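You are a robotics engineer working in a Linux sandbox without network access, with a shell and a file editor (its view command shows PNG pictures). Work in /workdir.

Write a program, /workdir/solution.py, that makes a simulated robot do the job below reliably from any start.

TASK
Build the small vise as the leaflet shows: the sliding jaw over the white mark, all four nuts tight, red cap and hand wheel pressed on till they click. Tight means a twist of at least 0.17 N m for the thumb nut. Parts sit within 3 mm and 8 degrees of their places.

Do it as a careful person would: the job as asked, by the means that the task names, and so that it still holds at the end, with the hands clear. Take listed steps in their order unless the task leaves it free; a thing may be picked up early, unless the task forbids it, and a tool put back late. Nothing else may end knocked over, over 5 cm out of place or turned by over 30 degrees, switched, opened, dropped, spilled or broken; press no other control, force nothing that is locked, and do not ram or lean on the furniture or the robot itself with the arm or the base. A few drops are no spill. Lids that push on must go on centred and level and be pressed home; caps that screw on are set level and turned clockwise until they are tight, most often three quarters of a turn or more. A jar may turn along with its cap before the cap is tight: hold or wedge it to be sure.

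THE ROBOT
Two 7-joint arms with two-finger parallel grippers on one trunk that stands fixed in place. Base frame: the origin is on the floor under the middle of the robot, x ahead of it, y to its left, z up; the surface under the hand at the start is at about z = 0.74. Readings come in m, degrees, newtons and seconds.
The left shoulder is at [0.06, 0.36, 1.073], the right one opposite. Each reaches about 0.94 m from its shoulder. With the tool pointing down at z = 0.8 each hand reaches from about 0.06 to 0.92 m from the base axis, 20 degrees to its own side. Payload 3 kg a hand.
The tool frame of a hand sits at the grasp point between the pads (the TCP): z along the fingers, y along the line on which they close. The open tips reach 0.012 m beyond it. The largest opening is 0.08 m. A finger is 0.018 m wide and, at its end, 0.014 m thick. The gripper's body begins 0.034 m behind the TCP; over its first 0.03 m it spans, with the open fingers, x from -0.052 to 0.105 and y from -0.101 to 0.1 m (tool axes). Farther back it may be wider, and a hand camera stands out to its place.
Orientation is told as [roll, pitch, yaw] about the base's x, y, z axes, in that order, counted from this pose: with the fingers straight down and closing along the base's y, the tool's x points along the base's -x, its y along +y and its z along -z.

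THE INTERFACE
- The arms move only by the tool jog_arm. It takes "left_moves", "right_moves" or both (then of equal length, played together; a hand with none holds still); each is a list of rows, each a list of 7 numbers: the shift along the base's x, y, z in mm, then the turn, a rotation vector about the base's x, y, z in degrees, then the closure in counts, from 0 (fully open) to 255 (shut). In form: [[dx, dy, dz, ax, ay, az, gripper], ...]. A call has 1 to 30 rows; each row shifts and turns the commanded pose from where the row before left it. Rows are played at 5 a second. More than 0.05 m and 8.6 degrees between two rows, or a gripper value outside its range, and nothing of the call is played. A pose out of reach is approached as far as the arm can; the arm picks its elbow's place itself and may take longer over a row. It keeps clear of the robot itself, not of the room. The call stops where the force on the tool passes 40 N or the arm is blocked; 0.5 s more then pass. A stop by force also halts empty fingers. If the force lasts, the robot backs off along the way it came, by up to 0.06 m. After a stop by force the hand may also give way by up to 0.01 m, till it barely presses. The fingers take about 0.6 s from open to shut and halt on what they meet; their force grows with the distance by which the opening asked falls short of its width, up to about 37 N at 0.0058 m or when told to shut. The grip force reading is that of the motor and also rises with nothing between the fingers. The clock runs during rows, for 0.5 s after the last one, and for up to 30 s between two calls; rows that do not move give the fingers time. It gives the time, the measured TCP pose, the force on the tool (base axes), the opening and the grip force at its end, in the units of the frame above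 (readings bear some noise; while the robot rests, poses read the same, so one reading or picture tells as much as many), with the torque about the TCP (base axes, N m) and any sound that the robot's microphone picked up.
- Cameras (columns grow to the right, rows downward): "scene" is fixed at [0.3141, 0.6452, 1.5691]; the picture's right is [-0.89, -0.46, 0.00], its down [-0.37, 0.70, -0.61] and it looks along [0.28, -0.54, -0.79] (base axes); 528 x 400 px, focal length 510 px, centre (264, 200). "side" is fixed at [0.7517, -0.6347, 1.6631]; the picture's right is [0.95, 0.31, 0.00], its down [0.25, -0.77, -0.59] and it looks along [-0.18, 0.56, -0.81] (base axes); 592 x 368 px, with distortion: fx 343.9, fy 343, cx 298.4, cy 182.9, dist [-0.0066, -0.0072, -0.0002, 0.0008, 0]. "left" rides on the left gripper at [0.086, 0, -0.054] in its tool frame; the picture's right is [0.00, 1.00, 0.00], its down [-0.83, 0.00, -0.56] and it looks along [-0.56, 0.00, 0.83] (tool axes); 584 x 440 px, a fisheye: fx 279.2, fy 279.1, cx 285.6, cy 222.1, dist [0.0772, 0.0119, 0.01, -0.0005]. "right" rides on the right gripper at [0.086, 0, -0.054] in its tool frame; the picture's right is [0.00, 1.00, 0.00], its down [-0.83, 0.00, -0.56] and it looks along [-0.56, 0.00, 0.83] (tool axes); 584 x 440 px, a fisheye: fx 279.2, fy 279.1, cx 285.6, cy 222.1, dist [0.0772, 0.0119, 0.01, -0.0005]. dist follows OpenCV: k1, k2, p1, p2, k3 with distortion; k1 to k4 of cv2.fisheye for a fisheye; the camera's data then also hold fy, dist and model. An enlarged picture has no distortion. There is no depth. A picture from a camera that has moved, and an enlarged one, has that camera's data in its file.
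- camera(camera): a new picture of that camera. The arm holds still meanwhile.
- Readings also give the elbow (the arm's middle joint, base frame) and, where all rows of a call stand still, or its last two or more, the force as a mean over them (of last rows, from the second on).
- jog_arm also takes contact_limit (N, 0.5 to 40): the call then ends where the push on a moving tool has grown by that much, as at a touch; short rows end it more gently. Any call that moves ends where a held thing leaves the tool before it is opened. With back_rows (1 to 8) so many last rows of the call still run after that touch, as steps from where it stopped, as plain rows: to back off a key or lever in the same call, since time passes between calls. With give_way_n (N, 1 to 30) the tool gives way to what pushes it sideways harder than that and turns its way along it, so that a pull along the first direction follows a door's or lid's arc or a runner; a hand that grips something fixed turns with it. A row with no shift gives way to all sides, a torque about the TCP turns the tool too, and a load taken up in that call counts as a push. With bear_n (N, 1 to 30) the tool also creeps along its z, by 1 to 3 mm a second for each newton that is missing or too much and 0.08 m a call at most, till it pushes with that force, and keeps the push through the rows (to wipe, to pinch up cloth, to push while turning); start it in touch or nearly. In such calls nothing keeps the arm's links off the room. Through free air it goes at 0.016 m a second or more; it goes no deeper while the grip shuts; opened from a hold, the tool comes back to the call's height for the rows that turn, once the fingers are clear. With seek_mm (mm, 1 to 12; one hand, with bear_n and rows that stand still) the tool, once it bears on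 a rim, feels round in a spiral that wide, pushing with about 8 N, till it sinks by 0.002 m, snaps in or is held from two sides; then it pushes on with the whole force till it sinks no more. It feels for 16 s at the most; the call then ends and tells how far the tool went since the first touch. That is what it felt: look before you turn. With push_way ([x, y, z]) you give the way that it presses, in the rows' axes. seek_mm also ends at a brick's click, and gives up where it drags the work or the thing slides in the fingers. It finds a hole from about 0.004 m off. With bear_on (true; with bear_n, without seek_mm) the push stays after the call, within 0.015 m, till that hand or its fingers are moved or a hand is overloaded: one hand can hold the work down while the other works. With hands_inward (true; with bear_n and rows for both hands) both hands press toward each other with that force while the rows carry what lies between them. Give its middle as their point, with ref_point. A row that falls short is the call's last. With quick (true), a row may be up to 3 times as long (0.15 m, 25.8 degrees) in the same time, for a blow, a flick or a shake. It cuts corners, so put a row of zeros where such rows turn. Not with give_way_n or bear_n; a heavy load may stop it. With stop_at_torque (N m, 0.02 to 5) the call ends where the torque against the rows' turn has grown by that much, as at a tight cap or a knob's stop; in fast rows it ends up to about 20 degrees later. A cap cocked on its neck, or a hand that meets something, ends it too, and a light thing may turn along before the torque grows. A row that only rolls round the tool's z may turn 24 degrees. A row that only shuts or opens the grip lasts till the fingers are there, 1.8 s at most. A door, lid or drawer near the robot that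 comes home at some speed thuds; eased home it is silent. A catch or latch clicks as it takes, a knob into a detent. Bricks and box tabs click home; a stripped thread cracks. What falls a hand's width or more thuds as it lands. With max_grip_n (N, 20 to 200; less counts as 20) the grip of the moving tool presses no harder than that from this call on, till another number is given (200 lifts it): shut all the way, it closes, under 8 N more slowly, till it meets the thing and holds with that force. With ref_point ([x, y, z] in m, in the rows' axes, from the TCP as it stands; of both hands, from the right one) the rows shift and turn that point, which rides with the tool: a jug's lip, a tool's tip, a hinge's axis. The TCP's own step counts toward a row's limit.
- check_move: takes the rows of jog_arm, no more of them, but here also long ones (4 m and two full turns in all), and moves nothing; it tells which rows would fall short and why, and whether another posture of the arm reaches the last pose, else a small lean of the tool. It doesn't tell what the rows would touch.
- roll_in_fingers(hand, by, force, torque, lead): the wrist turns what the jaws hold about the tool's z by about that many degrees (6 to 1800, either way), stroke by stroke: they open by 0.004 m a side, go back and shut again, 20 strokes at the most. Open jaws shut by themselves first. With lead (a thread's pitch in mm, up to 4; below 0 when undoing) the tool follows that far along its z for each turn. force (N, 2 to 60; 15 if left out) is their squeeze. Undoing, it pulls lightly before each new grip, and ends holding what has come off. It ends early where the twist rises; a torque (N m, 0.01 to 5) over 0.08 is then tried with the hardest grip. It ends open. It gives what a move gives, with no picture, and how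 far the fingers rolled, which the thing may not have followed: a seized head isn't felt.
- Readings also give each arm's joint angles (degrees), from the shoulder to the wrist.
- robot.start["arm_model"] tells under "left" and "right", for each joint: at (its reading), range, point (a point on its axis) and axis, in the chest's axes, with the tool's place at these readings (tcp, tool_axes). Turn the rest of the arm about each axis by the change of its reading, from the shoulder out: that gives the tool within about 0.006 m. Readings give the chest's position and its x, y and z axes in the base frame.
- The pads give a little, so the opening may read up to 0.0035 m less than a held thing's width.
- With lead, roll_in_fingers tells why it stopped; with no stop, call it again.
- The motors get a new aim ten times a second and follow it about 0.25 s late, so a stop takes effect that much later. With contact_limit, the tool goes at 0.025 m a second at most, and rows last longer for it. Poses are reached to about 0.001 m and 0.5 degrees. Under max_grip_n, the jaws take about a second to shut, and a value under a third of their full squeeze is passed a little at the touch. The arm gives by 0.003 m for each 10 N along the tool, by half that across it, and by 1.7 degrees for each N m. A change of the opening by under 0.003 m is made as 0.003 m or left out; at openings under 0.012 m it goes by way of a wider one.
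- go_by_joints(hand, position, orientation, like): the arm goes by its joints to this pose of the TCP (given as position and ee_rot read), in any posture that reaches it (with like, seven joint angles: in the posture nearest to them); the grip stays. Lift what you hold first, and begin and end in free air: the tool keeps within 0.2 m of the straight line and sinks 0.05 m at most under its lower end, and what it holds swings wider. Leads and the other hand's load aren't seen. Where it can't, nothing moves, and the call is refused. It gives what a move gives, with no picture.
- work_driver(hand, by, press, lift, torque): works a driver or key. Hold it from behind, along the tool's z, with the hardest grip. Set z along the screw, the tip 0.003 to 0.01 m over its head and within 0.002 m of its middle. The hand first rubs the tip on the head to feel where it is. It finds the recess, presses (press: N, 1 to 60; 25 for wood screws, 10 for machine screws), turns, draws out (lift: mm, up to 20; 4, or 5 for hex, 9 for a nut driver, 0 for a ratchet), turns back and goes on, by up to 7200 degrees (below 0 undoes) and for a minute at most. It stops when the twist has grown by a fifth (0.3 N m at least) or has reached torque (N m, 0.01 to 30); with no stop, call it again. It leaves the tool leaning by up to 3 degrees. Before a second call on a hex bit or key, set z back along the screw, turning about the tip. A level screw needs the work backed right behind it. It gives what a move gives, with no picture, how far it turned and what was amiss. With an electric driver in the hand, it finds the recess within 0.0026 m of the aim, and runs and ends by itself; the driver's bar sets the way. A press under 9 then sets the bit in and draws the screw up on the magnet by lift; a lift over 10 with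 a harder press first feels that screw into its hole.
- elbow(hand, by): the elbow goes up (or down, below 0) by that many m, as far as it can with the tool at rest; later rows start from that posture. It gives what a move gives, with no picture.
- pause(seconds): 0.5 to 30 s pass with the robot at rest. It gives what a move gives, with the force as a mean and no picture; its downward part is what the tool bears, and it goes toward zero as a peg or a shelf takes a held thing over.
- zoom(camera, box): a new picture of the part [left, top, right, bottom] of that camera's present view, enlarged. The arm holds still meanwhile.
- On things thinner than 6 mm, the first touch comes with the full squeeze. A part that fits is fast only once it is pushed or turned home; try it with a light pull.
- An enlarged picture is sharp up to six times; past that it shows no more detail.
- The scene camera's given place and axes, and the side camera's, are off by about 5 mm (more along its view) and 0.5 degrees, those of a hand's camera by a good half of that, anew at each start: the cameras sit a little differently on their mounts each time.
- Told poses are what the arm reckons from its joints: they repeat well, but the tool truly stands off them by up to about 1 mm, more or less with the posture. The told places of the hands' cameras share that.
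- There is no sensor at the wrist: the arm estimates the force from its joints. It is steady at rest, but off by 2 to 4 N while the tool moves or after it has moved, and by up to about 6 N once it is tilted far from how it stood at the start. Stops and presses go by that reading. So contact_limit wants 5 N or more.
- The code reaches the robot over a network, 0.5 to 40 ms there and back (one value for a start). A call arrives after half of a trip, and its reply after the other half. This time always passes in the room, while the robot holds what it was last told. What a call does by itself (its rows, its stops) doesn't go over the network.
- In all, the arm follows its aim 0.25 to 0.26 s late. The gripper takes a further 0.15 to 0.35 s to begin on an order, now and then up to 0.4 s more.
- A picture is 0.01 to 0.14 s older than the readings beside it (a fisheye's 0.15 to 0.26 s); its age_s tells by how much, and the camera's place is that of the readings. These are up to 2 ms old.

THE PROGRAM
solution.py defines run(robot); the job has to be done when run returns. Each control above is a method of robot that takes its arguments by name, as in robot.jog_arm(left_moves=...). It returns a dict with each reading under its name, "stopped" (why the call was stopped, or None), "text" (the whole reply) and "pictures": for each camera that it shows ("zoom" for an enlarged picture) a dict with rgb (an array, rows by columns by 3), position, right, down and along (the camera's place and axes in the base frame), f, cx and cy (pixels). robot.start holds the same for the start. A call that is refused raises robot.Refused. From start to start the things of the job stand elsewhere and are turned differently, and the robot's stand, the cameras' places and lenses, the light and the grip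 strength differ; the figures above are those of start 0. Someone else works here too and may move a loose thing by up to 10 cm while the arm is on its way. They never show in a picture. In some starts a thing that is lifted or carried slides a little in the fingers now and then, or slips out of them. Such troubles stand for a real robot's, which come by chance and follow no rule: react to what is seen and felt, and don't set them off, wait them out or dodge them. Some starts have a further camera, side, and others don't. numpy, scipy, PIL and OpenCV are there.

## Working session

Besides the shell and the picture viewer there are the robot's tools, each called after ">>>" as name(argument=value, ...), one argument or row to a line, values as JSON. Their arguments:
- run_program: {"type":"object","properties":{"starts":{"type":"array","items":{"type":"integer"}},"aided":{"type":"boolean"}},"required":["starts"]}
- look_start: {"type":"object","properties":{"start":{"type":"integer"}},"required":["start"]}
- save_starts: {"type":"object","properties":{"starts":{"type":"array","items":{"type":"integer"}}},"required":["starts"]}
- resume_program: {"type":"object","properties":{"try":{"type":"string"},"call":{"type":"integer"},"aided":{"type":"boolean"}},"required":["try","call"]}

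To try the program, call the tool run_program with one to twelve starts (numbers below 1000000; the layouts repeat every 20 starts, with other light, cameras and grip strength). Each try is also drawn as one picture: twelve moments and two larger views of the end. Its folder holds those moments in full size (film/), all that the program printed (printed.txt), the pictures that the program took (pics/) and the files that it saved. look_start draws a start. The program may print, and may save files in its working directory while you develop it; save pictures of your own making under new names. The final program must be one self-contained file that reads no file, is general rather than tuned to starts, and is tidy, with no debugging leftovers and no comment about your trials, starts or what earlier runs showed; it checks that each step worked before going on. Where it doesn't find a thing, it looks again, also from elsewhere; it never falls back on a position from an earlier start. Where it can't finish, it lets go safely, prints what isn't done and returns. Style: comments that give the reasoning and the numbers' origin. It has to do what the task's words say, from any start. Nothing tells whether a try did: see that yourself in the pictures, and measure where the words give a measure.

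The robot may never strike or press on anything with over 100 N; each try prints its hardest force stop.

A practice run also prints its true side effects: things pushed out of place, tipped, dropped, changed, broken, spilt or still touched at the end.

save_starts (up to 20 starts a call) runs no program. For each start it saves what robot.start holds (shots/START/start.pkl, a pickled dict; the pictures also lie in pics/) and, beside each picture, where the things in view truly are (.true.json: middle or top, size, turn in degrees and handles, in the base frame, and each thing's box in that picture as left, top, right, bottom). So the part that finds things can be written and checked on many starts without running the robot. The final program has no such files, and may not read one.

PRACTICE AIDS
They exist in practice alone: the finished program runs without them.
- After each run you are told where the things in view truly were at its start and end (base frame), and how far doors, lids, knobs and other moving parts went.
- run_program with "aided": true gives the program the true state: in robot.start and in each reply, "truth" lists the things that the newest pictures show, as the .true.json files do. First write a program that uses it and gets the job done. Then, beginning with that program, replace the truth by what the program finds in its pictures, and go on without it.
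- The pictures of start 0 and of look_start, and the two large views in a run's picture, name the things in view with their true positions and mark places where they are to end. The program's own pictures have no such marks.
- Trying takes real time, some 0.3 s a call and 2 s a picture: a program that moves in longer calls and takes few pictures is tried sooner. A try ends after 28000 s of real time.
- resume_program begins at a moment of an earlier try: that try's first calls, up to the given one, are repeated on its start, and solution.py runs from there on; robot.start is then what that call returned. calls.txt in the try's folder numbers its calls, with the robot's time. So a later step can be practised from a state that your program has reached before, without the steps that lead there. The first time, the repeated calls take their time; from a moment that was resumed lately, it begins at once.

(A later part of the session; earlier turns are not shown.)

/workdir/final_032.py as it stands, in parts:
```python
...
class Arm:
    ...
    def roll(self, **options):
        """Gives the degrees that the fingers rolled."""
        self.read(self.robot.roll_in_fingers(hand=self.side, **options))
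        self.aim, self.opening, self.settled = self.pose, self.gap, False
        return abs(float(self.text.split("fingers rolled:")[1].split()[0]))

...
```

>>> run_program(
  starts=[60,61,62,64,65,66,68,69,70,74,75,77],
)

```text
start 60: the program ran to its end; ended at 1578 s after 656 calls; force stops 0; side effects: none; picture: runs/032_start60/film.png
truly, at the start (base frame, m): blue vise bed middle [0.665, -0.023, 0.779], turned 142.0 degrees; vise spindle middle [0.683, 0.205, 0.77], turned 176.0 degrees; bronze saddle middle [0.743, 0.272, 0.779], turned 113.0 degrees; fixed jaw middle [0.485, 0.32, 0.771], turned 12.0 degrees; sliding jaw middle [0.473, 0.223, 0.771], turned 179.0 degrees; spindle keep middle [0.493, 0.108, 0.763], turned -178.0 degrees; copper jaw face middle [0.56, 0.183, 0.768], turned 100.0 degrees; copper jaw face middle [0.588, 0.114, 0.768], turned -61.0 degrees; thumb nut middle [0.563, -0.269, 0.763], turned 17.0 degrees; thumb nut middle [0.64, -0.439, 0.752], turned 9.0 degrees; thumb nut middle [0.489, -0.283, 0.763], turned 95.0 degrees; thumb nut middle [0.552, -0.317, 0.763], turned 67.0 degrees; retaining cap middle [0.554, -0.383, 0.763], turned 175.0 degrees; hand wheel middle [0.632, -0.379, 0.774], turned -71.0 degrees; fittings board middle [0.548, -0.346, 0.748], turned -84.0 degrees; jaw board middle [0.583, 0.211, 0.754], turned -93.0 degrees
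truly, at the end (base frame, m): blue vise bed middle [0.628, -0.047, 0.779], turned 147.0 degrees; vise spindle middle [0.607, -0.033, 0.775], turned 57.0 degrees; bronze saddle middle [0.608, -0.033, 0.789], turned 147.0 degrees; fixed jaw middle [0.694, -0.091, 0.797], turned 147.0 degrees; sliding jaw middle [0.611, -0.035, 0.797], turned 147.0 degrees; spindle keep middle [0.558, -0.001, 0.789], turned 146.0 degrees; copper jaw face middle [0.678, -0.08, 0.8], turned 147.0 degrees; copper jaw face middle [0.631, -0.047, 0.8], turned -33.0 degrees; thumb nut middle [0.684, -0.115, 0.819], turned 19.0 degrees; thumb nut middle [0.544, -0.023, 0.803], turned -150.0 degrees; thumb nut middle [0.712, -0.071, 0.819], turned 99.0 degrees; thumb nut middle [0.573, 0.02, 0.803], turned 92.0 degrees; retaining cap middle [0.608, -0.033, 0.819], turned -149.0 degrees; hand wheel middle [0.518, 0.025, 0.775], turned 56.0 degrees; blue work t-shirt middle [0.623, -0.602, 0.792], its own corners (two of the hem, then the upper outer ends) [[0.542, -0.586, 0.742], [0.565, -0.584, 0.741], [0.546, -0.64, 0.763], [0.539, -0.615, 0.741]], the middle of its top edge [0.65, -0.611, 0.841], 11% lying open; yellow polishing cloth middle [0.63, 0.437, 0.759], its own corners [[0.765, 0.42, 0.741], [0.641, 0.396, 0.741], [0.52, 0.511, 0.741], [0.603, 0.381, 0.742]], 21% lying open
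The vise is built.

start 61: the program ran to its end; ended at 1960 s after 871 calls; force stops 0; side effects: none; picture: runs/032_start61/film.png
truly, at the start (base frame, m): blue vise bed middle [0.561, 0.015, 0.779], turned -139.0 degrees; vise spindle middle [0.62, 0.311, 0.77], turned 179.0 degrees; bronze saddle middle [0.525, 0.317, 0.789], turned 180.0 degrees; fixed jaw middle [0.46, 0.425, 0.771], turned -176.0 degrees; sliding jaw middle [0.45, 0.307, 0.771], turned -91.0 degrees; spindle keep middle [0.449, 0.229, 0.763], turned -91.0 degrees; copper jaw face middle [0.546, 0.371, 0.768], turned 103.0 degrees; copper jaw face middle [0.688, 0.303, 0.752], turned 124.0 degrees; thumb nut middle [0.399, -0.144, 0.747], turned 54.0 degrees; thumb nut middle [0.606, -0.312, 0.763], turned -101.0 degrees; thumb nut middle [0.616, -0.132, 0.75], turned -152.0 degrees; thumb nut middle [0.567, -0.136, 0.75], turned -158.0 degrees; retaining cap middle [0.658, -0.176, 0.763], turned -132.0 degrees; hand wheel middle [0.618, -0.272, 0.774], turned -73.0 degrees; fittings board middle [0.537, -0.232, 0.748], turned -89.0 degrees; jaw board middle [0.52, 0.313, 0.754], turned -91.0 degrees
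truly, at the end (base frame, m): blue vise bed middle [0.56, 0.015, 0.779], turned -139.0 degrees; vise spindle middle [0.541, -0.002, 0.775], turned 130.0 degrees; bronze saddle middle [0.542, -0.001, 0.789], turned -139.0 degrees; fixed jaw middle [0.62, 0.067, 0.797], turned -139.0 degrees; sliding jaw middle [0.545, 0.001, 0.797], turned -139.0 degrees; spindle keep middle [0.498, -0.04, 0.789], turned -139.0 degrees; copper jaw face middle [0.562, 0.017, 0.8], turned 42.0 degrees; copper jaw face middle [0.605, 0.054, 0.8], turned -140.0 degrees; thumb nut middle [0.641, 0.05, 0.819], turned 102.0 degrees; thumb nut middle [0.607, 0.089, 0.819], turned -122.0 degrees; thumb nut middle [0.481, -0.02, 0.803], turned -167.0 degrees; thumb nut middle [0.515, -0.059, 0.803], turned -76.0 degrees; retaining cap middle [0.542, -0.001, 0.819], turned -118.0 degrees; hand wheel middle [0.461, -0.071, 0.775], turned -32.0 degrees; blue work t-shirt middle [0.573, -0.503, 0.793], its own corners (two of the hem, then the upper outer ends) [[0.492, -0.486, 0.742], [0.515, -0.484, 0.741], [0.496, -0.54, 0.763], [0.489, -0.515, 0.741]], the middle of its top edge [0.601, -0.512, 0.841], 10% lying open; yellow polishing cloth middle [0.579, 0.537, 0.759], its own corners [[0.715, 0.52, 0.741], [0.591, 0.496, 0.741], [0.47, 0.611, 0.741], [0.553, 0.481, 0.742]], 21% lying open
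nut: it has slipped from the fingers
nut: it is no longer where it was seen
The vise is built.

start 62: the program ran to its end; ended at 1571 s after 600 calls; force stops 0; side effects: none; picture: runs/032_start62/film.png
truly, at the start (base frame, m): blue vise bed middle [0.648, -0.028, 0.779], turned -10.0 degrees; vise spindle middle [0.707, 0.229, 0.77], turned 171.0 degrees; bronze saddle middle [0.619, 0.242, 0.789], turned -174.0 degrees; fixed jaw middle [0.502, 0.349, 0.771], turned 36.0 degrees; sliding jaw middle [0.538, 0.25, 0.771], turned -99.0 degrees; spindle keep middle [0.482, 0.189, 0.763], turned -90.0 degrees; copper jaw face middle [0.658, 0.336, 0.768], turned 59.0 degrees; copper jaw face middle [0.596, 0.36, 0.768], turned 126.0 degrees; thumb nut middle [0.656, -0.179, 0.752], turned -46.0 degrees; thumb nut middle [0.445, -0.214, 0.75], turned 58.0 degrees; thumb nut middle [0.568, -0.322, 0.763], turned 77.0 degrees; thumb nut middle [0.591, -0.277, 0.763], turned 81.0 degrees; retaining cap middle [0.716, -0.196, 0.747], turned 178.0 degrees; hand wheel middle [0.668, -0.314, 0.774], turned -68.0 degrees; fittings board middle [0.586, -0.279, 0.748], turned -86.0 degrees; jaw board middle [0.608, 0.245, 0.754], turned -99.0 degrees
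truly, at the end (base frame, m): blue vise bed middle [0.648, -0.028, 0.779], turned -10.0 degrees; vise spindle middle [0.673, -0.032, 0.775], turned 80.0 degrees; bronze saddle middle [0.671, -0.032, 0.789], turned 170.0 degrees; fixed jaw middle [0.57, -0.013, 0.797], turned -10.0 degrees; sliding jaw middle [0.667, -0.032, 0.797], turned -10.0 degrees; spindle keep middle [0.729, -0.043, 0.789], turned -10.0 degrees; copper jaw face middle [0.589, -0.017, 0.8], turned -10.0 degrees; copper jaw face middle [0.644, -0.029, 0.8], turned 170.0 degrees; thumb nut middle [0.734, -0.017, 0.803], turned -154.0 degrees; thumb nut middle [0.725, -0.068, 0.803], turned 172.0 degrees; thumb nut middle [0.56, -0.039, 0.819], turned 94.0 degrees; thumb nut middle [0.57, 0.013, 0.819], turned 66.0 degrees; retaining cap middle [0.671, -0.032, 0.819], turned -145.0 degrees; hand wheel middle [0.777, -0.051, 0.775], turned 80.0 degrees; blue work t-shirt middle [0.623, -0.553, 0.793], its own corners (two of the hem, then the upper outer ends) [[0.542, -0.535, 0.742], [0.565, -0.534, 0.741], [0.546, -0.59, 0.763], [0.539, -0.565, 0.741]], the middle of its top edge [0.651, -0.562, 0.841], 10% lying open; yellow polishing cloth middle [0.63, 0.487, 0.759], its own corners [[0.765, 0.47, 0.741], [0.641, 0.446, 0.741], [0.52, 0.561, 0.741], [0.603, 0.431, 0.742]], 21% lying open
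The vise is built.

start 64: the program ran to its end; ended at 1745 s after 736 calls; force stops 0; side effects: none; picture: runs/032_start64/film.png
truly, at the start (base frame, m): blue vise bed middle [0.472, -0.03, 0.779], turned -81.0 degrees; vise spindle middle [0.569, 0.275, 0.77], turned -176.0 degrees; bronze saddle middle [0.48, 0.298, 0.789], turned -90.0 degrees; fixed jaw middle [0.421, 0.361, 0.771], turned 81.0 degrees; sliding jaw middle [0.388, 0.265, 0.771], turned -175.0 degrees; spindle keep middle [0.405, 0.179, 0.763], turned -86.0 degrees; copper jaw face middle [0.509, 0.371, 0.768], turned 44.0 degrees; copper jaw face middle [0.489, 0.242, 0.768], turned 77.0 degrees; thumb nut middle [0.613, -0.208, 0.75], turned -28.0 degrees; thumb nut middle [0.335, -0.322, 0.752], turned -81.0 degrees; thumb nut middle [0.489, -0.236, 0.763], turned -162.0 degrees; thumb nut middle [0.412, -0.321, 0.763], turned 117.0 degrees; retaining cap middle [0.578, -0.258, 0.763], turned 180.0 degrees; hand wheel middle [0.555, -0.33, 0.774], turned -76.0 degrees; jaw board middle [0.469, 0.268, 0.754], turned -86.0 degrees; vise leaflet middle [0.809, 0.006, 0.873], turned -85.0 degrees
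truly, at the end (base frame, m): blue vise bed middle [0.468, -0.017, 0.779], turned -80.0 degrees; vise spindle middle [0.472, -0.042, 0.775], turned -170.0 degrees; bronze saddle middle [0.472, -0.041, 0.789], turned -80.0 degrees; fixed jaw middle [0.455, 0.06, 0.797], turned -80.0 degrees; sliding jaw middle [0.472, -0.037, 0.797], turned -80.0 degrees; spindle keep middle [0.483, -0.099, 0.789], turned 100.0 degrees; copper jaw face middle [0.468, -0.014, 0.8], turned 100.0 degrees; copper jaw face middle [0.459, 0.041, 0.8], turned -81.0 degrees; thumb nut middle [0.457, -0.104, 0.803], turned -11.0 degrees; thumb nut middle [0.508, -0.095, 0.803], turned 46.0 degrees; thumb nut middle [0.428, 0.061, 0.819], turned -152.0 degrees; thumb nut middle [0.479, 0.07, 0.819], turned 146.0 degrees; retaining cap middle [0.472, -0.041, 0.819], turned -162.0 degrees; hand wheel middle [0.491, -0.146, 0.775], turned -171.0 degrees; blue work t-shirt middle [0.523, -0.553, 0.793], its own corners (two of the hem, then the upper outer ends) [[0.441, -0.536, 0.742], [0.465, -0.534, 0.741], [0.446, -0.59, 0.763], [0.438, -0.565, 0.741]], the middle of its top edge [0.551, -0.562, 0.841], 10% lying open; yellow polishing cloth middle [0.53, 0.487, 0.759], its own corners [[0.665, 0.47, 0.741], [0.541, 0.446, 0.741], [0.42, 0.561, 0.741], [0.503, 0.431, 0.742]], 21% lying open
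nut: the arm was stopped on its way
The vise is built.

start 65: the program ran to its end; ended at 1915 s after 863 calls; force stops 0; side effects: none; picture: runs/032_start65/film.png
truly, at the start (base frame, m): blue vise bed middle [0.456, 0.065, 0.779], turned 25.0 degrees; vise spindle middle [0.507, 0.324, 0.77], turned -176.0 degrees; bronze saddle middle [0.438, 0.263, 0.789], turned 140.0 degrees; fixed jaw middle [0.366, 0.4, 0.771], turned 75.0 degrees; sliding jaw middle [0.338, 0.303, 0.771], turned -85.0 degrees; spindle keep middle [0.354, 0.201, 0.763], turned -120.0 degrees; copper jaw face middle [0.437, 0.339, 0.768], turned 93.0 degrees; copper jaw face middle [0.583, 0.373, 0.752], turned -15.0 degrees; thumb nut middle [0.453, -0.106, 0.747], turned 166.0 degrees; thumb nut middle [0.293, -0.304, 0.747], turned 139.0 degrees; thumb nut middle [0.449, -0.259, 0.763], turned 104.0 degrees; thumb nut middle [0.349, -0.243, 0.763], turned 21.0 degrees; retaining cap middle [0.506, -0.327, 0.747], turned -122.0 degrees; hand wheel middle [0.537, -0.27, 0.774], turned -74.0 degrees; vise leaflet middle [0.786, -0.087, 0.873], turned -80.0 degrees; jaw board middle [0.407, 0.316, 0.754], turned -85.0 degrees
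truly, at the end (base frame, m): blue vise bed middle [0.456, 0.065, 0.779], turned 25.0 degrees; vise spindle middle [0.479, 0.076, 0.775], turned -65.0 degrees; bronze saddle middle [0.477, 0.076, 0.789], turned -155.0 degrees; fixed jaw middle [0.384, 0.033, 0.797], turned 24.0 degrees; sliding jaw middle [0.475, 0.075, 0.797], turned 25.0 degrees; spindle keep middle [0.531, 0.101, 0.789], turned -155.0 degrees; copper jaw face middle [0.401, 0.041, 0.8], turned 24.0 degrees; copper jaw face middle [0.453, 0.066, 0.8], turned -155.0 degrees; thumb nut middle [0.542, 0.077, 0.803], turned 68.0 degrees; thumb nut middle [0.52, 0.124, 0.803], turned -173.0 degrees; thumb nut middle [0.39, 0.006, 0.819], turned 129.0 degrees; thumb nut middle [0.368, 0.053, 0.819], turned 28.0 degrees; retaining cap middle [0.477, 0.076, 0.819], turned 4.0 degrees; hand wheel middle [0.575, 0.121, 0.775], turned -72.0 degrees; blue work t-shirt middle [0.473, -0.501, 0.79], its own corners (two of the hem, then the upper outer ends) [[0.391, -0.485, 0.742], [0.415, -0.484, 0.741], [0.396, -0.541, 0.763], [0.388, -0.515, 0.741]], the middle of its top edge [0.499, -0.504, 0.84], 11% lying open; yellow polishing cloth middle [0.479, 0.537, 0.759], its own corners [[0.615, 0.52, 0.741], [0.491, 0.496, 0.741], [0.37, 0.611, 0.741], [0.453, 0.481, 0.742]], 21% lying open
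nut: it is no longer where it was seen
nut: the fingers did not close on it as planned
nut: it is no longer where it was seen
The vise is built.

start 66: the program ran to its end; ended at 1794 s after 837 calls; force stops 1, the hardest at 40 N; side effects: none; picture: runs/032_start66/film.png
truly, at the start (base frame, m): blue vise bed middle [0.547, -0.201, 0.779], turned -165.0 degrees; vise spindle middle [0.575, 0.115, 0.77], turned 177.0 degrees; bronze saddle middle [0.632, 0.126, 0.778], turned 75.0 degrees; fixed jaw middle [0.409, 0.205, 0.771], turned -93.0 degrees; sliding jaw middle [0.405, 0.118, 0.771], turned -93.0 degrees; spindle keep middle [0.342, 0.017, 0.761], turned -27.0 degrees; copper jaw face middle [0.513, 0.229, 0.768], turned -62.0 degrees; copper jaw face middle [0.501, 0.184, 0.768], turned -95.0 degrees; thumb nut middle [0.603, -0.335, 0.749], turned 57.0 degrees; thumb nut middle [0.486, -0.305, 0.747], turned 118.0 degrees; thumb nut middle [0.392, -0.465, 0.763], turned 0.0 degrees; thumb nut middle [0.351, -0.394, 0.747], turned -175.0 degrees; retaining cap middle [0.479, -0.404, 0.763], turned 115.0 degrees; hand wheel middle [0.568, -0.472, 0.774], turned -74.0 degrees; jaw board middle [0.475, 0.121, 0.754], turned -93.0 degrees; yellow polishing cloth middle [0.53, 0.337, 0.759], its own corners [[0.665, 0.32, 0.741], [0.541, 0.296, 0.741], [0.42, 0.411, 0.741], [0.503, 0.281, 0.742]], 21% lying open
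truly, at the end (base frame, m): blue vise bed middle [0.547, -0.201, 0.779], turned -165.0 degrees; vise spindle middle [0.522, -0.208, 0.775], turned 105.0 degrees; bronze saddle middle [0.524, -0.208, 0.789], turned 15.0 degrees; fixed jaw middle [0.623, -0.182, 0.797], turned -165.0 degrees; sliding jaw middle [0.527, -0.207, 0.797], turned -165.0 degrees; spindle keep middle [0.466, -0.224, 0.789], turned 15.0 degrees; copper jaw face middle [0.55, -0.2, 0.8], turned 15.0 degrees; copper jaw face middle [0.604, -0.187, 0.8], turned -165.0 degrees; thumb nut middle [0.635, -0.205, 0.819], turned -31.0 degrees; thumb nut middle [0.473, -0.248, 0.803], turned -99.0 degrees; thumb nut middle [0.621, -0.155, 0.819], turned 9.0 degrees; thumb nut middle [0.46, -0.198, 0.803], turned -158.0 degrees; retaining cap middle [0.524, -0.208, 0.819], turned 143.0 degrees; hand wheel middle [0.42, -0.235, 0.775], turned 105.0 degrees; fittings board middle [0.489, -0.429, 0.748], turned -92.0 degrees; blue work t-shirt middle [0.523, -0.703, 0.793], its own corners (two of the hem, then the upper outer ends) [[0.441, -0.686, 0.742], [0.465, -0.684, 0.741], [0.446, -0.74, 0.763], [0.438, -0.715, 0.741]], the middle of its top edge [0.551, -0.712, 0.841], 10% lying open
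fixed jaw: it has slipped from the fingers
nut: the fingers did not close on it as planned
nut: it is no longer where it was seen
The vise is built.

start 68: the program ran to its end; ended at 1876 s after 834 calls; force stops 0; side effects: none; picture: runs/032_start68/film.png
truly, at the start (base frame, m): blue vise bed middle [0.537, -0.119, 0.779], turned 6.0 degrees; vise spindle middle [0.577, 0.106, 0.77], turned 177.0 degrees; bronze saddle middle [0.519, 0.03, 0.789], turned -22.0 degrees; fixed jaw middle [0.334, 0.22, 0.764], turned -26.0 degrees; sliding jaw middle [0.409, 0.088, 0.771], turned 98.0 degrees; spindle keep middle [0.635, 0.065, 0.747], turned -26.0 degrees; copper jaw face middle [0.482, 0.209, 0.768], turned 0.0 degrees; copper jaw face middle [0.33, 0.023, 0.746], turned 130.0 degrees; thumb nut middle [0.442, -0.48, 0.763], turned 145.0 degrees; thumb nut middle [0.357, -0.492, 0.747], turned 116.0 degrees; thumb nut middle [0.369, -0.39, 0.75], turned -158.0 degrees; thumb nut middle [0.479, -0.559, 0.747], turned -22.0 degrees; retaining cap middle [0.542, -0.405, 0.763], turned -141.0 degrees; hand wheel middle [0.577, -0.487, 0.774], turned -81.0 degrees; jaw board middle [0.477, 0.111, 0.754], turned -93.0 degrees; fittings board middle [0.502, -0.437, 0.748], turned -97.0 degrees
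truly, at the end (base frame, m): blue vise bed middle [0.511, -0.12, 0.779], turned 3.0 degrees; vise spindle middle [0.537, -0.118, 0.775], turned -87.0 degrees; bronze saddle middle [0.535, -0.118, 0.789], turned 3.0 degrees; fixed jaw middle [0.432, -0.123, 0.797], turned 3.0 degrees; sliding jaw middle [0.531, -0.118, 0.797], turned 3.0 degrees; spindle keep middle [0.595, -0.115, 0.789], turned 3.0 degrees; copper jaw face middle [0.452, -0.122, 0.8], turned 3.0 degrees; copper jaw face middle [0.508, -0.119, 0.8], turned -177.0 degrees; thumb nut middle [0.429, -0.15, 0.819], turned 164.0 degrees; thumb nut middle [0.426, -0.098, 0.819], turned 152.0 degrees; thumb nut middle [0.593, -0.089, 0.803], turned -171.0 degrees; thumb nut middle [0.596, -0.141, 0.803], turned 139.0 degrees; retaining cap middle [0.535, -0.118, 0.819], turned -102.0 degrees; hand wheel middle [0.643, -0.112, 0.775], turned -87.0 degrees; blue work t-shirt middle [0.523, -0.703, 0.793], its own corners (two of the hem, then the upper outer ends) [[0.442, -0.686, 0.742], [0.465, -0.684, 0.741], [0.446, -0.74, 0.763], [0.439, -0.715, 0.741]], the middle of its top edge [0.551, -0.712, 0.841], 10% lying open; fittings board middle [0.502, -0.437, 0.748], turned -97.0 degrees
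nut: it is no longer where it was seen
The vise is built.

start 69: the program ran to its end; ended at 1827 s after 776 calls; force stops 0; side effects: none; picture: runs/032_start69/film.png
truly, at the start (base frame, m): blue vise bed middle [0.58, -0.146, 0.779], turned -139.0 degrees; vise spindle middle [0.628, 0.162, 0.77], turned -179.0 degrees; bronze saddle middle [0.562, 0.121, 0.789], turned -130.0 degrees; fixed jaw middle [0.387, 0.265, 0.768], turned 45.0 degrees; sliding jaw middle [0.42, 0.153, 0.771], turned -115.0 degrees; spindle keep middle [0.412, 0.062, 0.763], turned -74.0 degrees; copper jaw face middle [0.551, 0.231, 0.768], turned -88.0 degrees; copper jaw face middle [0.678, 0.156, 0.746], turned 2.0 degrees; thumb nut middle [0.653, -0.315, 0.763], turned 85.0 degrees; thumb nut middle [0.543, -0.477, 0.75], turned 166.0 degrees; thumb nut middle [0.535, -0.43, 0.763], turned -20.0 degrees; thumb nut middle [0.61, -0.51, 0.747], turned -97.0 degrees; retaining cap middle [0.569, -0.315, 0.763], turned 40.0 degrees; hand wheel middle [0.611, -0.428, 0.774], turned -81.0 degrees; jaw board middle [0.528, 0.159, 0.754], turned -88.0 degrees; yellow polishing cloth middle [0.58, 0.387, 0.759], its own corners [[0.715, 0.37, 0.741], [0.591, 0.346, 0.741], [0.47, 0.461, 0.741], [0.553, 0.331, 0.742]], 21% lying open
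truly, at the end (base frame, m): blue vise bed middle [0.579, -0.145, 0.779], turned -139.0 degrees; vise spindle middle [0.56, -0.161, 0.775], turned 130.0 degrees; bronze saddle middle [0.561, -0.161, 0.789], turned -138.0 degrees; fixed jaw middle [0.638, -0.094, 0.797], turned -139.0 degrees; sliding jaw middle [0.563, -0.158, 0.797], turned -138.0 degrees; spindle keep middle [0.516, -0.199, 0.789], turned -139.0 degrees; copper jaw face middle [0.623, -0.107, 0.8], turned -139.0 degrees; copper jaw face middle [0.581, -0.143, 0.8], turned 42.0 degrees; thumb nut middle [0.659, -0.11, 0.819], turned 69.0 degrees; thumb nut middle [0.499, -0.18, 0.803], turned -83.0 degrees; thumb nut middle [0.625, -0.071, 0.819], turned -10.0 degrees; thumb nut middle [0.533, -0.219, 0.803], turned -31.0 degrees; retaining cap middle [0.561, -0.161, 0.819], turned -49.0 degrees; hand wheel middle [0.48, -0.231, 0.775], turned -49.0 degrees; blue work t-shirt middle [0.57, -0.641, 0.782], its own corners (two of the hem, then the upper outer ends) [[0.492, -0.635, 0.743], [0.515, -0.635, 0.741], [0.496, -0.692, 0.762], [0.487, -0.664, 0.741]], the middle of its top edge [0.581, -0.625, 0.82], 11% lying open; fittings board middle [0.537, -0.378, 0.748], turned -97.0 degrees
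cap: it has slipped from the fingers
The vise is built.

start 70: the program ran to its end; ended at 1899 s after 908 calls; force stops 1, the hardest at 40 N; side effects: none; picture: runs/032_start70/film.png
truly, at the start (base frame, m): blue vise bed middle [0.535, 0.03, 0.779], turned -14.0 degrees; vise spindle middle [0.58, 0.315, 0.77], turned 180.0 degrees; bronze saddle middle [0.633, 0.394, 0.773], turned -83.0 degrees; fixed jaw middle [0.393, 0.422, 0.771], turned 6.0 degrees; sliding jaw middle [0.425, 0.301, 0.771], turned 120.0 degrees; spindle keep middle [0.335, 0.22, 0.747], turned 8.0 degrees; copper jaw face middle [0.514, 0.34, 0.768], turned -103.0 degrees; copper jaw face middle [0.523, 0.288, 0.768], turned 65.0 degrees; thumb nut middle [0.573, -0.274, 0.763], turned 174.0 degrees; thumb nut middle [0.648, -0.274, 0.747], turned 156.0 degrees; thumb nut middle [0.506, -0.224, 0.763], turned 178.0 degrees; thumb nut middle [0.605, -0.186, 0.749], turned 104.0 degrees; retaining cap middle [0.395, -0.232, 0.763], turned -159.0 degrees; hand wheel middle [0.568, -0.321, 0.774], turned -80.0 degrees; jaw board middle [0.48, 0.315, 0.754], turned -90.0 degrees; fittings board middle [0.493, -0.272, 0.748], turned -96.0 degrees
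truly, at the end (base frame, m): blue vise bed middle [0.476, 0.072, 0.779], turned -10.0 degrees; vise spindle middle [0.5, 0.067, 0.775], turned -101.0 degrees; bronze saddle middle [0.498, 0.067, 0.789], turned 170.0 degrees; fixed jaw middle [0.398, 0.085, 0.797], turned -12.0 degrees; sliding jaw middle [0.495, 0.067, 0.797], turned -10.0 degrees; spindle keep middle [0.558, 0.056, 0.789], turned -10.0 degrees; copper jaw face middle [0.472, 0.072, 0.8], turned 169.0 degrees; copper jaw face middle [0.417, 0.082, 0.8], turned -12.0 degrees; thumb nut middle [0.398, 0.112, 0.819], turned -155.0 degrees; thumb nut middle [0.562, 0.082, 0.803], turned -136.0 degrees; thumb nut middle [0.388, 0.061, 0.819], turned -155.0 degrees; thumb nut middle [0.553, 0.031, 0.803], turned 66.0 degrees; retaining cap middle [0.498, 0.067, 0.819], turned -134.0 degrees; hand wheel middle [0.605, 0.048, 0.775], turned -101.0 degrees; blue work t-shirt middle [0.523, -0.503, 0.793], its own corners (two of the hem, then the upper outer ends) [[0.442, -0.486, 0.742], [0.465, -0.484, 0.741], [0.446, -0.54, 0.763], [0.439, -0.515, 0.741]], the middle of its top edge [0.551, -0.512, 0.841], 10% lying open; yellow polishing cloth middle [0.529, 0.537, 0.759], its own corners [[0.665, 0.52, 0.741], [0.541, 0.496, 0.741], [0.42, 0.611, 0.741], [0.503, 0.481, 0.742]], 21% lying open
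nut: it is no longer where it was seen
The vise is built.

start 74: the program ran to its end; ended at 1797 s after 791 calls; force stops 0; side effects: none; picture: runs/032_start74/film.png
truly, at the start (base frame, m): blue vise bed middle [0.716, -0.013, 0.779], turned 9.0 degrees; vise spindle middle [0.769, 0.262, 0.77], turned 177.0 degrees; bronze saddle middle [0.648, 0.193, 0.789], turned 138.0 degrees; fixed jaw middle [0.556, 0.37, 0.771], turned -77.0 degrees; sliding jaw middle [0.594, 0.27, 0.771], turned 81.0 degrees; spindle keep middle [0.568, 0.181, 0.763], turned 91.0 degrees; copper jaw face middle [0.688, 0.379, 0.768], turned -57.0 degrees; copper jaw face middle [0.827, 0.22, 0.752], turned -167.0 degrees; thumb nut middle [0.588, -0.312, 0.763], turned 10.0 degrees; thumb nut middle [0.572, -0.37, 0.763], turned -113.0 degrees; thumb nut middle [0.684, -0.304, 0.763], turned -136.0 degrees; thumb nut middle [0.677, -0.37, 0.763], turned -65.0 degrees; retaining cap middle [0.616, -0.259, 0.763], turned -151.0 degrees; hand wheel middle [0.755, -0.317, 0.774], turned -64.0 degrees; jaw board middle [0.669, 0.265, 0.754], turned -92.0 degrees; fittings board middle [0.668, -0.296, 0.748], turned -76.0 degrees
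truly, at the end (base frame, m): blue vise bed middle [0.65, -0.053, 0.779], turned 4.0 degrees; vise spindle middle [0.675, -0.051, 0.775], turned -86.0 degrees; bronze saddle middle [0.674, -0.052, 0.789], turned -176.0 degrees; fixed jaw middle [0.572, -0.059, 0.797], turned 4.0 degrees; sliding jaw middle [0.671, -0.052, 0.797], turned 4.0 degrees; spindle keep middle [0.733, -0.047, 0.789], turned -176.0 degrees; copper jaw face middle [0.591, -0.058, 0.8], turned 4.0 degrees; copper jaw face middle [0.648, -0.054, 0.8], turned -176.0 degrees; thumb nut middle [0.565, -0.033, 0.819], turned 18.0 degrees; thumb nut middle [0.731, -0.021, 0.803], turned -113.0 degrees; thumb nut middle [0.568, -0.085, 0.819], turned -130.0 degrees; thumb nut middle [0.735, -0.073, 0.803], turned -67.0 degrees; retaining cap middle [0.674, -0.052, 0.819], turned -130.0 degrees; hand wheel middle [0.781, -0.044, 0.775], turned 94.0 degrees; blue work t-shirt middle [0.723, -0.553, 0.793], its own corners (two of the hem, then the upper outer ends) [[0.641, -0.536, 0.742], [0.665, -0.534, 0.741], [0.646, -0.59, 0.763], [0.638, -0.565, 0.741]], the middle of its top edge [0.751, -0.562, 0.841], 10% lying open
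The vise is built.

start 75: the program ran to its end; ended at 1668 s after 664 calls; force stops 0; side effects: none; picture: runs/032_start75/film.png
truly, at the start (base frame, m): blue vise bed middle [0.643, 0.001, 0.779], turned 7.0 degrees; vise spindle middle [0.681, 0.298, 0.77], turned 177.0 degrees; bronze saddle middle [0.585, 0.205, 0.789], turned 139.0 degrees; fixed jaw middle [0.552, 0.378, 0.771], turned 167.0 degrees; sliding jaw middle [0.511, 0.295, 0.771], turned -91.0 degrees; spindle keep middle [0.482, 0.204, 0.763], turned 85.0 degrees; copper jaw face middle [0.621, 0.271, 0.768], turned 71.0 degrees; copper jaw face middle [0.731, 0.256, 0.752], turned 125.0 degrees; thumb nut middle [0.629, -0.356, 0.747], turned -79.0 degrees; thumb nut middle [0.695, -0.327, 0.747], turned 77.0 degrees; thumb nut middle [0.677, -0.148, 0.763], turned -48.0 degrees; thumb nut middle [0.611, -0.134, 0.752], turned -175.0 degrees; retaining cap middle [0.455, -0.246, 0.763], turned 165.0 degrees; hand wheel middle [0.659, -0.271, 0.774], turned -73.0 degrees; fittings board middle [0.576, -0.236, 0.748], turned -86.0 degrees; jaw board middle [0.581, 0.3, 0.754], turned -91.0 degrees
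truly, at the end (base frame, m): blue vise bed middle [0.643, 0.001, 0.779], turned 7.0 degrees; vise spindle middle [0.668, 0.004, 0.775], turned -83.0 degrees; bronze saddle middle [0.666, 0.004, 0.789], turned -173.0 degrees; fixed jaw middle [0.565, -0.009, 0.797], turned 7.0 degrees; sliding jaw middle [0.663, 0.003, 0.797], turned 7.0 degrees; spindle keep middle [0.725, 0.011, 0.789], turned 7.0 degrees; copper jaw face middle [0.585, -0.007, 0.8], turned 6.0 degrees; copper jaw face middle [0.639, 0.0, 0.8], turned -173.0 degrees; thumb nut middle [0.722, 0.036, 0.803], turned -37.0 degrees; thumb nut middle [0.556, 0.016, 0.819], turned 13.0 degrees; thumb nut middle [0.563, -0.035, 0.819], turned -52.0 degrees; thumb nut middle [0.728, -0.015, 0.803], turned -179.0 degrees; retaining cap middle [0.666, 0.004, 0.819], turned 177.0 degrees; hand wheel middle [0.773, 0.016, 0.775], turned 97.0 degrees; blue work t-shirt middle [0.623, -0.502, 0.791], its own corners (two of the hem, then the upper outer ends) [[0.541, -0.486, 0.742], [0.565, -0.484, 0.741], [0.545, -0.541, 0.763], [0.538, -0.515, 0.741]], the middle of its top edge [0.65, -0.511, 0.842], 11% lying open; yellow polishing cloth middle [0.63, 0.537, 0.759], its own corners [[0.765, 0.52, 0.741], [0.641, 0.496, 0.741], [0.52, 0.611, 0.741], [0.603, 0.481, 0.742]], 21% lying open
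The vise is built.

start 77: the program ran to its end; ended at 1835 s after 765 calls; force stops 1, the hardest at 70 N; side effects: none; picture: runs/032_start77/film.png
truly, at the start (base frame, m): blue vise bed middle [0.493, 0.01, 0.779], turned -45.0 degrees; vise spindle middle [0.543, 0.265, 0.77], turned 179.0 degrees; bronze saddle middle [0.403, 0.155, 0.789], turned -49.0 degrees; fixed jaw middle [0.32, 0.34, 0.771], turned 44.0 degrees; sliding jaw middle [0.373, 0.259, 0.771], turned -90.0 degrees; spindle keep middle [0.32, 0.18, 0.763], turned 119.0 degrees; copper jaw face middle [0.451, 0.332, 0.768], turned -170.0 degrees; copper jaw face middle [0.455, 0.25, 0.768], turned 16.0 degrees; thumb nut middle [0.365, -0.265, 0.763], turned -152.0 degrees; thumb nut middle [0.307, -0.238, 0.75], turned -152.0 degrees; thumb nut middle [0.449, -0.252, 0.763], turned 177.0 degrees; thumb nut middle [0.554, -0.222, 0.763], turned 50.0 degrees; retaining cap middle [0.339, -0.428, 0.751], turned 21.0 degrees; hand wheel middle [0.515, -0.333, 0.774], turned -83.0 degrees; fittings board middle [0.439, -0.284, 0.748], turned -96.0 degrees; jaw board middle [0.443, 0.266, 0.754], turned -90.0 degrees
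truly, at the end (base frame, m): blue vise bed middle [0.492, 0.009, 0.779], turned -45.0 degrees; vise spindle middle [0.51, -0.009, 0.775], turned -135.0 degrees; bronze saddle middle [0.509, -0.007, 0.789], turned -44.0 degrees; fixed jaw middle [0.436, 0.064, 0.797], turned -45.0 degrees; sliding jaw middle [0.507, -0.006, 0.797], turned -44.0 degrees; spindle keep middle [0.551, -0.049, 0.789], turned 136.0 degrees; copper jaw face middle [0.49, 0.011, 0.8], turned 136.0 degrees; copper jaw face middle [0.45, 0.051, 0.8], turned -45.0 degrees; thumb nut middle [0.533, -0.068, 0.803], turned -145.0 degrees; thumb nut middle [0.569, -0.031, 0.803], turned -116.0 degrees; thumb nut middle [0.414, 0.049, 0.819], turned -159.0 degrees; thumb nut middle [0.45, 0.086, 0.819], turned 76.0 degrees; retaining cap middle [0.509, -0.007, 0.819], turned 88.0 degrees; hand wheel middle [0.586, -0.084, 0.775], turned 45.0 degrees; blue work t-shirt middle [0.473, -0.553, 0.792], its own corners (two of the hem, then the upper outer ends) [[0.391, -0.536, 0.742], [0.415, -0.534, 0.741], [0.396, -0.59, 0.763], [0.388, -0.565, 0.741]], the middle of its top edge [0.5, -0.563, 0.842], 10% lying open; yellow polishing cloth middle [0.48, 0.487, 0.759], its own corners [[0.615, 0.47, 0.741], [0.491, 0.446, 0.741], [0.37, 0.561, 0.741], [0.453, 0.431, 0.742]], 21% lying open
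nut: the arm was stopped on its way
The vise is built.
```

```bash
cd /workdir; for s in 77 66 70; do echo == $s; awk 'NF>4' runs/032_start$s/calls.txt | cut -c1-220 | head -20; done; ls runs/032_start77/film; awk '{print $1,$2,$4}' runs/032_start77/calls.txt | sed -n 135,420p | tr '\n' ';' | sed 's/jog_arm/j/g; s/zoom/z/g; s/pause/p/g; s/roll_in_fingers/ROLL/g'
```

```text
== 77
== 66
== 70
00_0s.png
01_24s.png
02_97s.png
03_123s.png
04_166s.png
05_233s.png
06_419s.png
07_705s.png
08_942s.png
09_1226s.png
10_1680s.png
11_1835s.png
135 198.4 p;136 198.4 z;137 199.6 j;138 200.6 p;139 204.2 j;140 205.2 p;141 206.1 j;142 207.4 j;143 208.6 j;144 209.7 j;145 210.7 p;146 210.7 z;147 215.8 j;148 216.5 j;149 217.5 p;150 217.5 z;151 219.6 j;152 220.8 j;153 224.0 j;154 225.0 p;155 226.1 j;156 227.1 p;157 228.7 j;158 232.8 j;159 233.8 p;160 233.8 z;161 236.1 j;162 237.1 p;163 237.1 z;164 238.3 j;165 239.3 p;166 240.4 j;167 241.4 p;168 250.3 j;169 251.4 p;170 253.7 j;171 254.7 p;172 255.8 j;173 256.8 p;174 258.3 j;175 259.3 p;176 263.9 j;177 330.1 ROLL;178 335.0 j;179 418.7 ROLL;180 422.4 j;181 423.7 j;182 425.7 j;183 426.8 j;184 427.5 j;185 429.0 j;186 430.1 j;187 431.6 j;188 437.5 j;189 438.2 j;190 439.2 p;191 439.2 z;192 441.2 j;193 442.5 j;194 445.8 j;195 446.8 p;196 448.1 j;197 449.1 p;198 450.6 j;199 455.0 j;200 456.0 p;201 456.0 z;202 458.2 j;203 459.2 p;204 459.3 z;205 460.7 j;206 461.7 p;207 462.9 j;208 463.9 p;209 469.9 j;210 471.0 p;211 473.3 j;212 474.3 p;213 475.4 j;214 476.4 p;215 478.3 j;216 479.4 p;217 483.9 j;218 548.8 ROLL;219 553.8 j;220 635.9 ROLL;221 639.2 j;222 640.3 j;223 646.2 j;224 647.3 j;225 649.6 j;226 661.9 ROLL;227 662.6 j;228 664.1 j;229 665.2 j;230 666.1 j;231 666.8 j;232 668.3 j;233 669.4 j;234 671.2 j;235 676.1 j;236 676.8 j;237 677.8 p;238 677.8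 z;239 682.5 j;240 689.1 j;241 691.2 j;242 692.5 j;243 695.8 j;244 696.8 p;245 698.1 j;246 699.1 p;247 700.6 j;248 704.4 j;249 705.4 p;250 705.4 z;251 707.6 j;252 708.6 p;253 708.6 z;254 709.9 j;255 710.9 p;256 712.0 j;257 713.0 p;258 730.1 j;259 731.2 p;260 733.6 j;261 734.6 p;262 735.7 j;263 736.7 p;264 738.2 j;265 739.2 p;266 742.5 j;267 806.9 ROLL;268 811.8 j;269 892.3 ROLL;270 893.9 j;271 895.0 j;272 896.0 j;273 897.1 j;274 897.8 j;275 899.1 j;276 900.3 j;277 901.4 j;278 905.4 j;279 906.1 j;280 907.1 p;281 907.1 z;282 910.9 j;283 911.6 j;284 912.6 p;285 912.6 z;286 915.2 j;287 915.9 j;288 916.6 j;289 917.4 j;290 918.1 j;291 924.2 j;292 925.2 p;293 925.2 z;294 925.2 z;295 925.2 z;296 925.3 z;297 925.3 z;298 925.3 z;299 927.8 j;300 928.8 p;301 928.8 z;302 928.9 z;303 928.9 z;304 928.9 z;305 928.9 z;306 928.9 z;307 931.8 j;308 932.8 p;309 932.8 z;310 932.8 z;311 932.9 z;312 932.9 z;313 932.9 z;314 932.9 z;315 936.2 j;316 936.9 j;317 938.0 j;318 939.0 p;319 939.0 z;320 939.0 z;321 939.1 z;322 939.1 z;323 939.1 z;324 939.1 z;325 942.4 j;326 943.4 p;327 943.4 z;328 943.4 z;329 943.4 z;330 943.5 z;331 943.5 z;332 943.5 z;333 945.8 j;334 946.8 p;335 946.8 z;336 946.9 z;337 946.9 z;338 946.9 z;339 946.9 z;340 946.9 z;341 950.2 j;342 972.2 j;343 972.9 j;344 973.9 p;345 974.0 z;346 978.5 j;347 979.2 j;348 980.2 p;349 980.2 z;350 986.8 j;351 988.4 j;352 991.9 j;353 992.9 p;354 994.0 j;355 995.0 p;356 996.5 j;357 1001.3 j;358 1004.2 j;359 1005.1 j;360 1006.6 j;361 1007.7 j;362 1009.5 j;363 1015.8 j;364 1022.2 j;365 1023.0 j;366 1024.0 p;367 1024.0 z;368 1030.8 j;369 1036.7 j;370 1037.8 j;371 1041.1 j;372 1042.1 p;373 1043.4 j;374 1044.4 p;375 1045.9 j;376 1049.3 j;377 1050.3 p;378 1050.3 z;379 1052.5 j;380 1053.5 p;381 1053.5 z;382 1054.8 j;383 1055.8 p;384 1056.9 j;385 1057.9 p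;386 1061.6 j;387 1062.6 p;388 1064.9 j;389 1065.9 p;390 1067.0 j;391 1068.1 p;392 1069.4 j;393 1070.4 p;394 1075.1 j;395 1140.3 ROLL;396 1145.2 j;397 1226.0 ROLL;398 1227.3 j;399 1228.4 j;400 1229.3 j;401 1230.4 j;402 1231.1 j;403 1232.6 j;404 1233.8 j;405 1234.8 j;406 1241.3 j;407 1246.4 j;408 1247.1 j;409 1248.1 p;410 1248.1 z;411 1250.2 j;412 1251.5 j;413 1254.8 j;414 1255.8 p;415 1257.7 j;416 1258.7 p;417 1260.2 j;418 1263.8 j;419 1264.8 p;420 1264.8 z;
```

View /workdir/runs/032_start77/film.png

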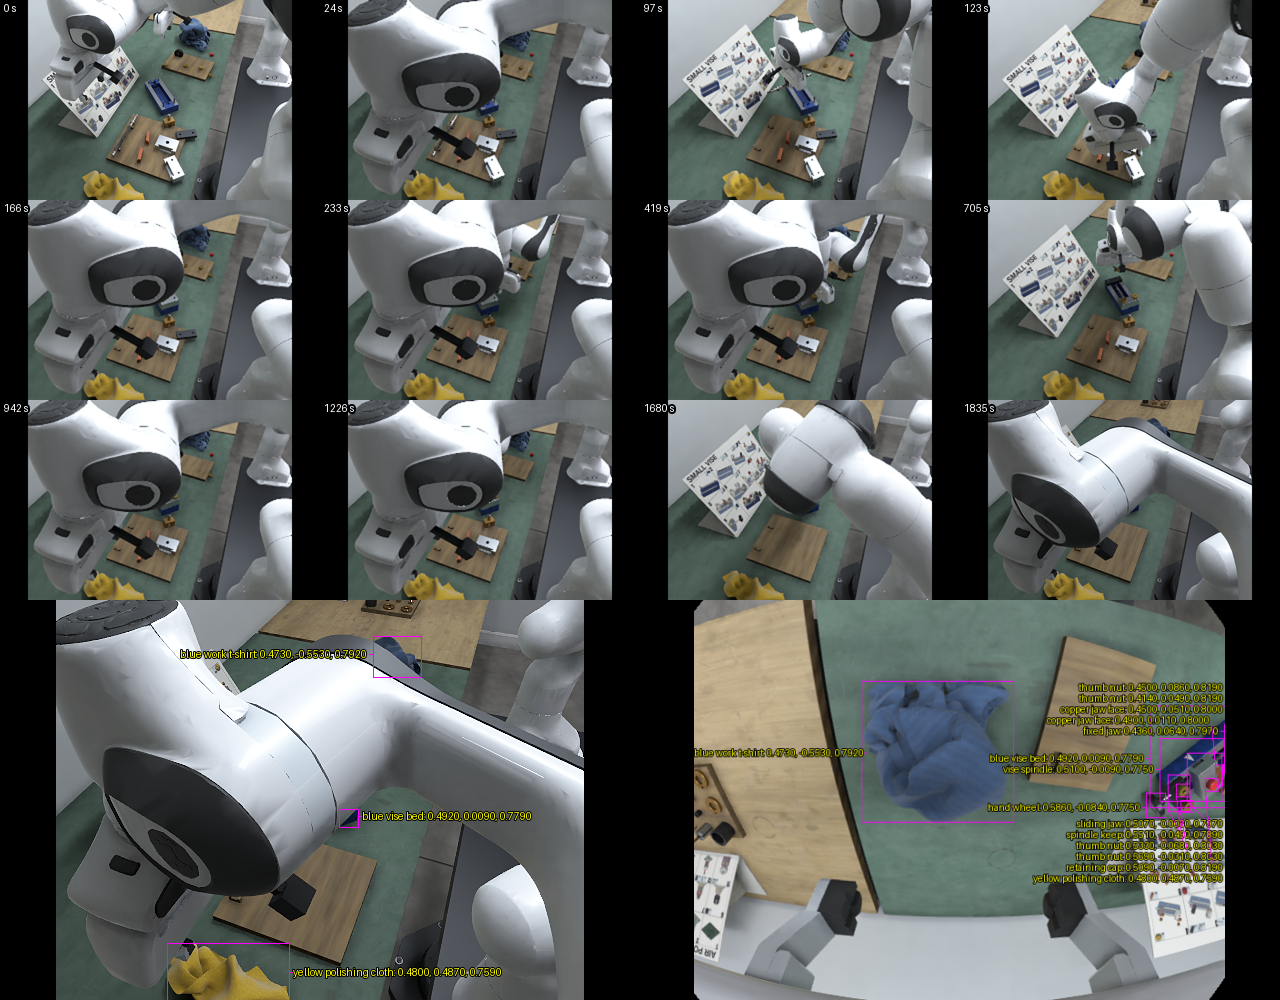

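```bash
cd /workdir; cmp solution.py final_032.py && echo same; wc -l solution.py; ls runs/032_start77 | head; sed -n 275,295p runs/032_start77/calls.txt | cut -c1-400; cat runs/032_start77/printed.txt
```

```text
same
2061 solution.py
calls.txt
film
film.png
pics
printed.txt
solution.py
275 899.1 s jog_arm
276 900.3 s jog_arm
277 901.4 s jog_arm
278 905.4 s jog_arm
279 906.1 s jog_arm
280 907.1 s pause
281 907.1 s zoom
282 910.9 s jog_arm
283 911.6 s jog_arm
284 912.6 s pause
285 912.6 s zoom
286 915.2 s jog_arm
287 915.9 s jog_arm
288 916.6 s jog_arm
289 917.4 s jog_arm
290 918.1 s jog_arm
291 924.2 s jog_arm
292 925.2 s pause
293 925.2 s zoom
294 925.2 s zoom
295 925.2 s zoom
nut: the arm was stopped on its way
The vise is built.
```

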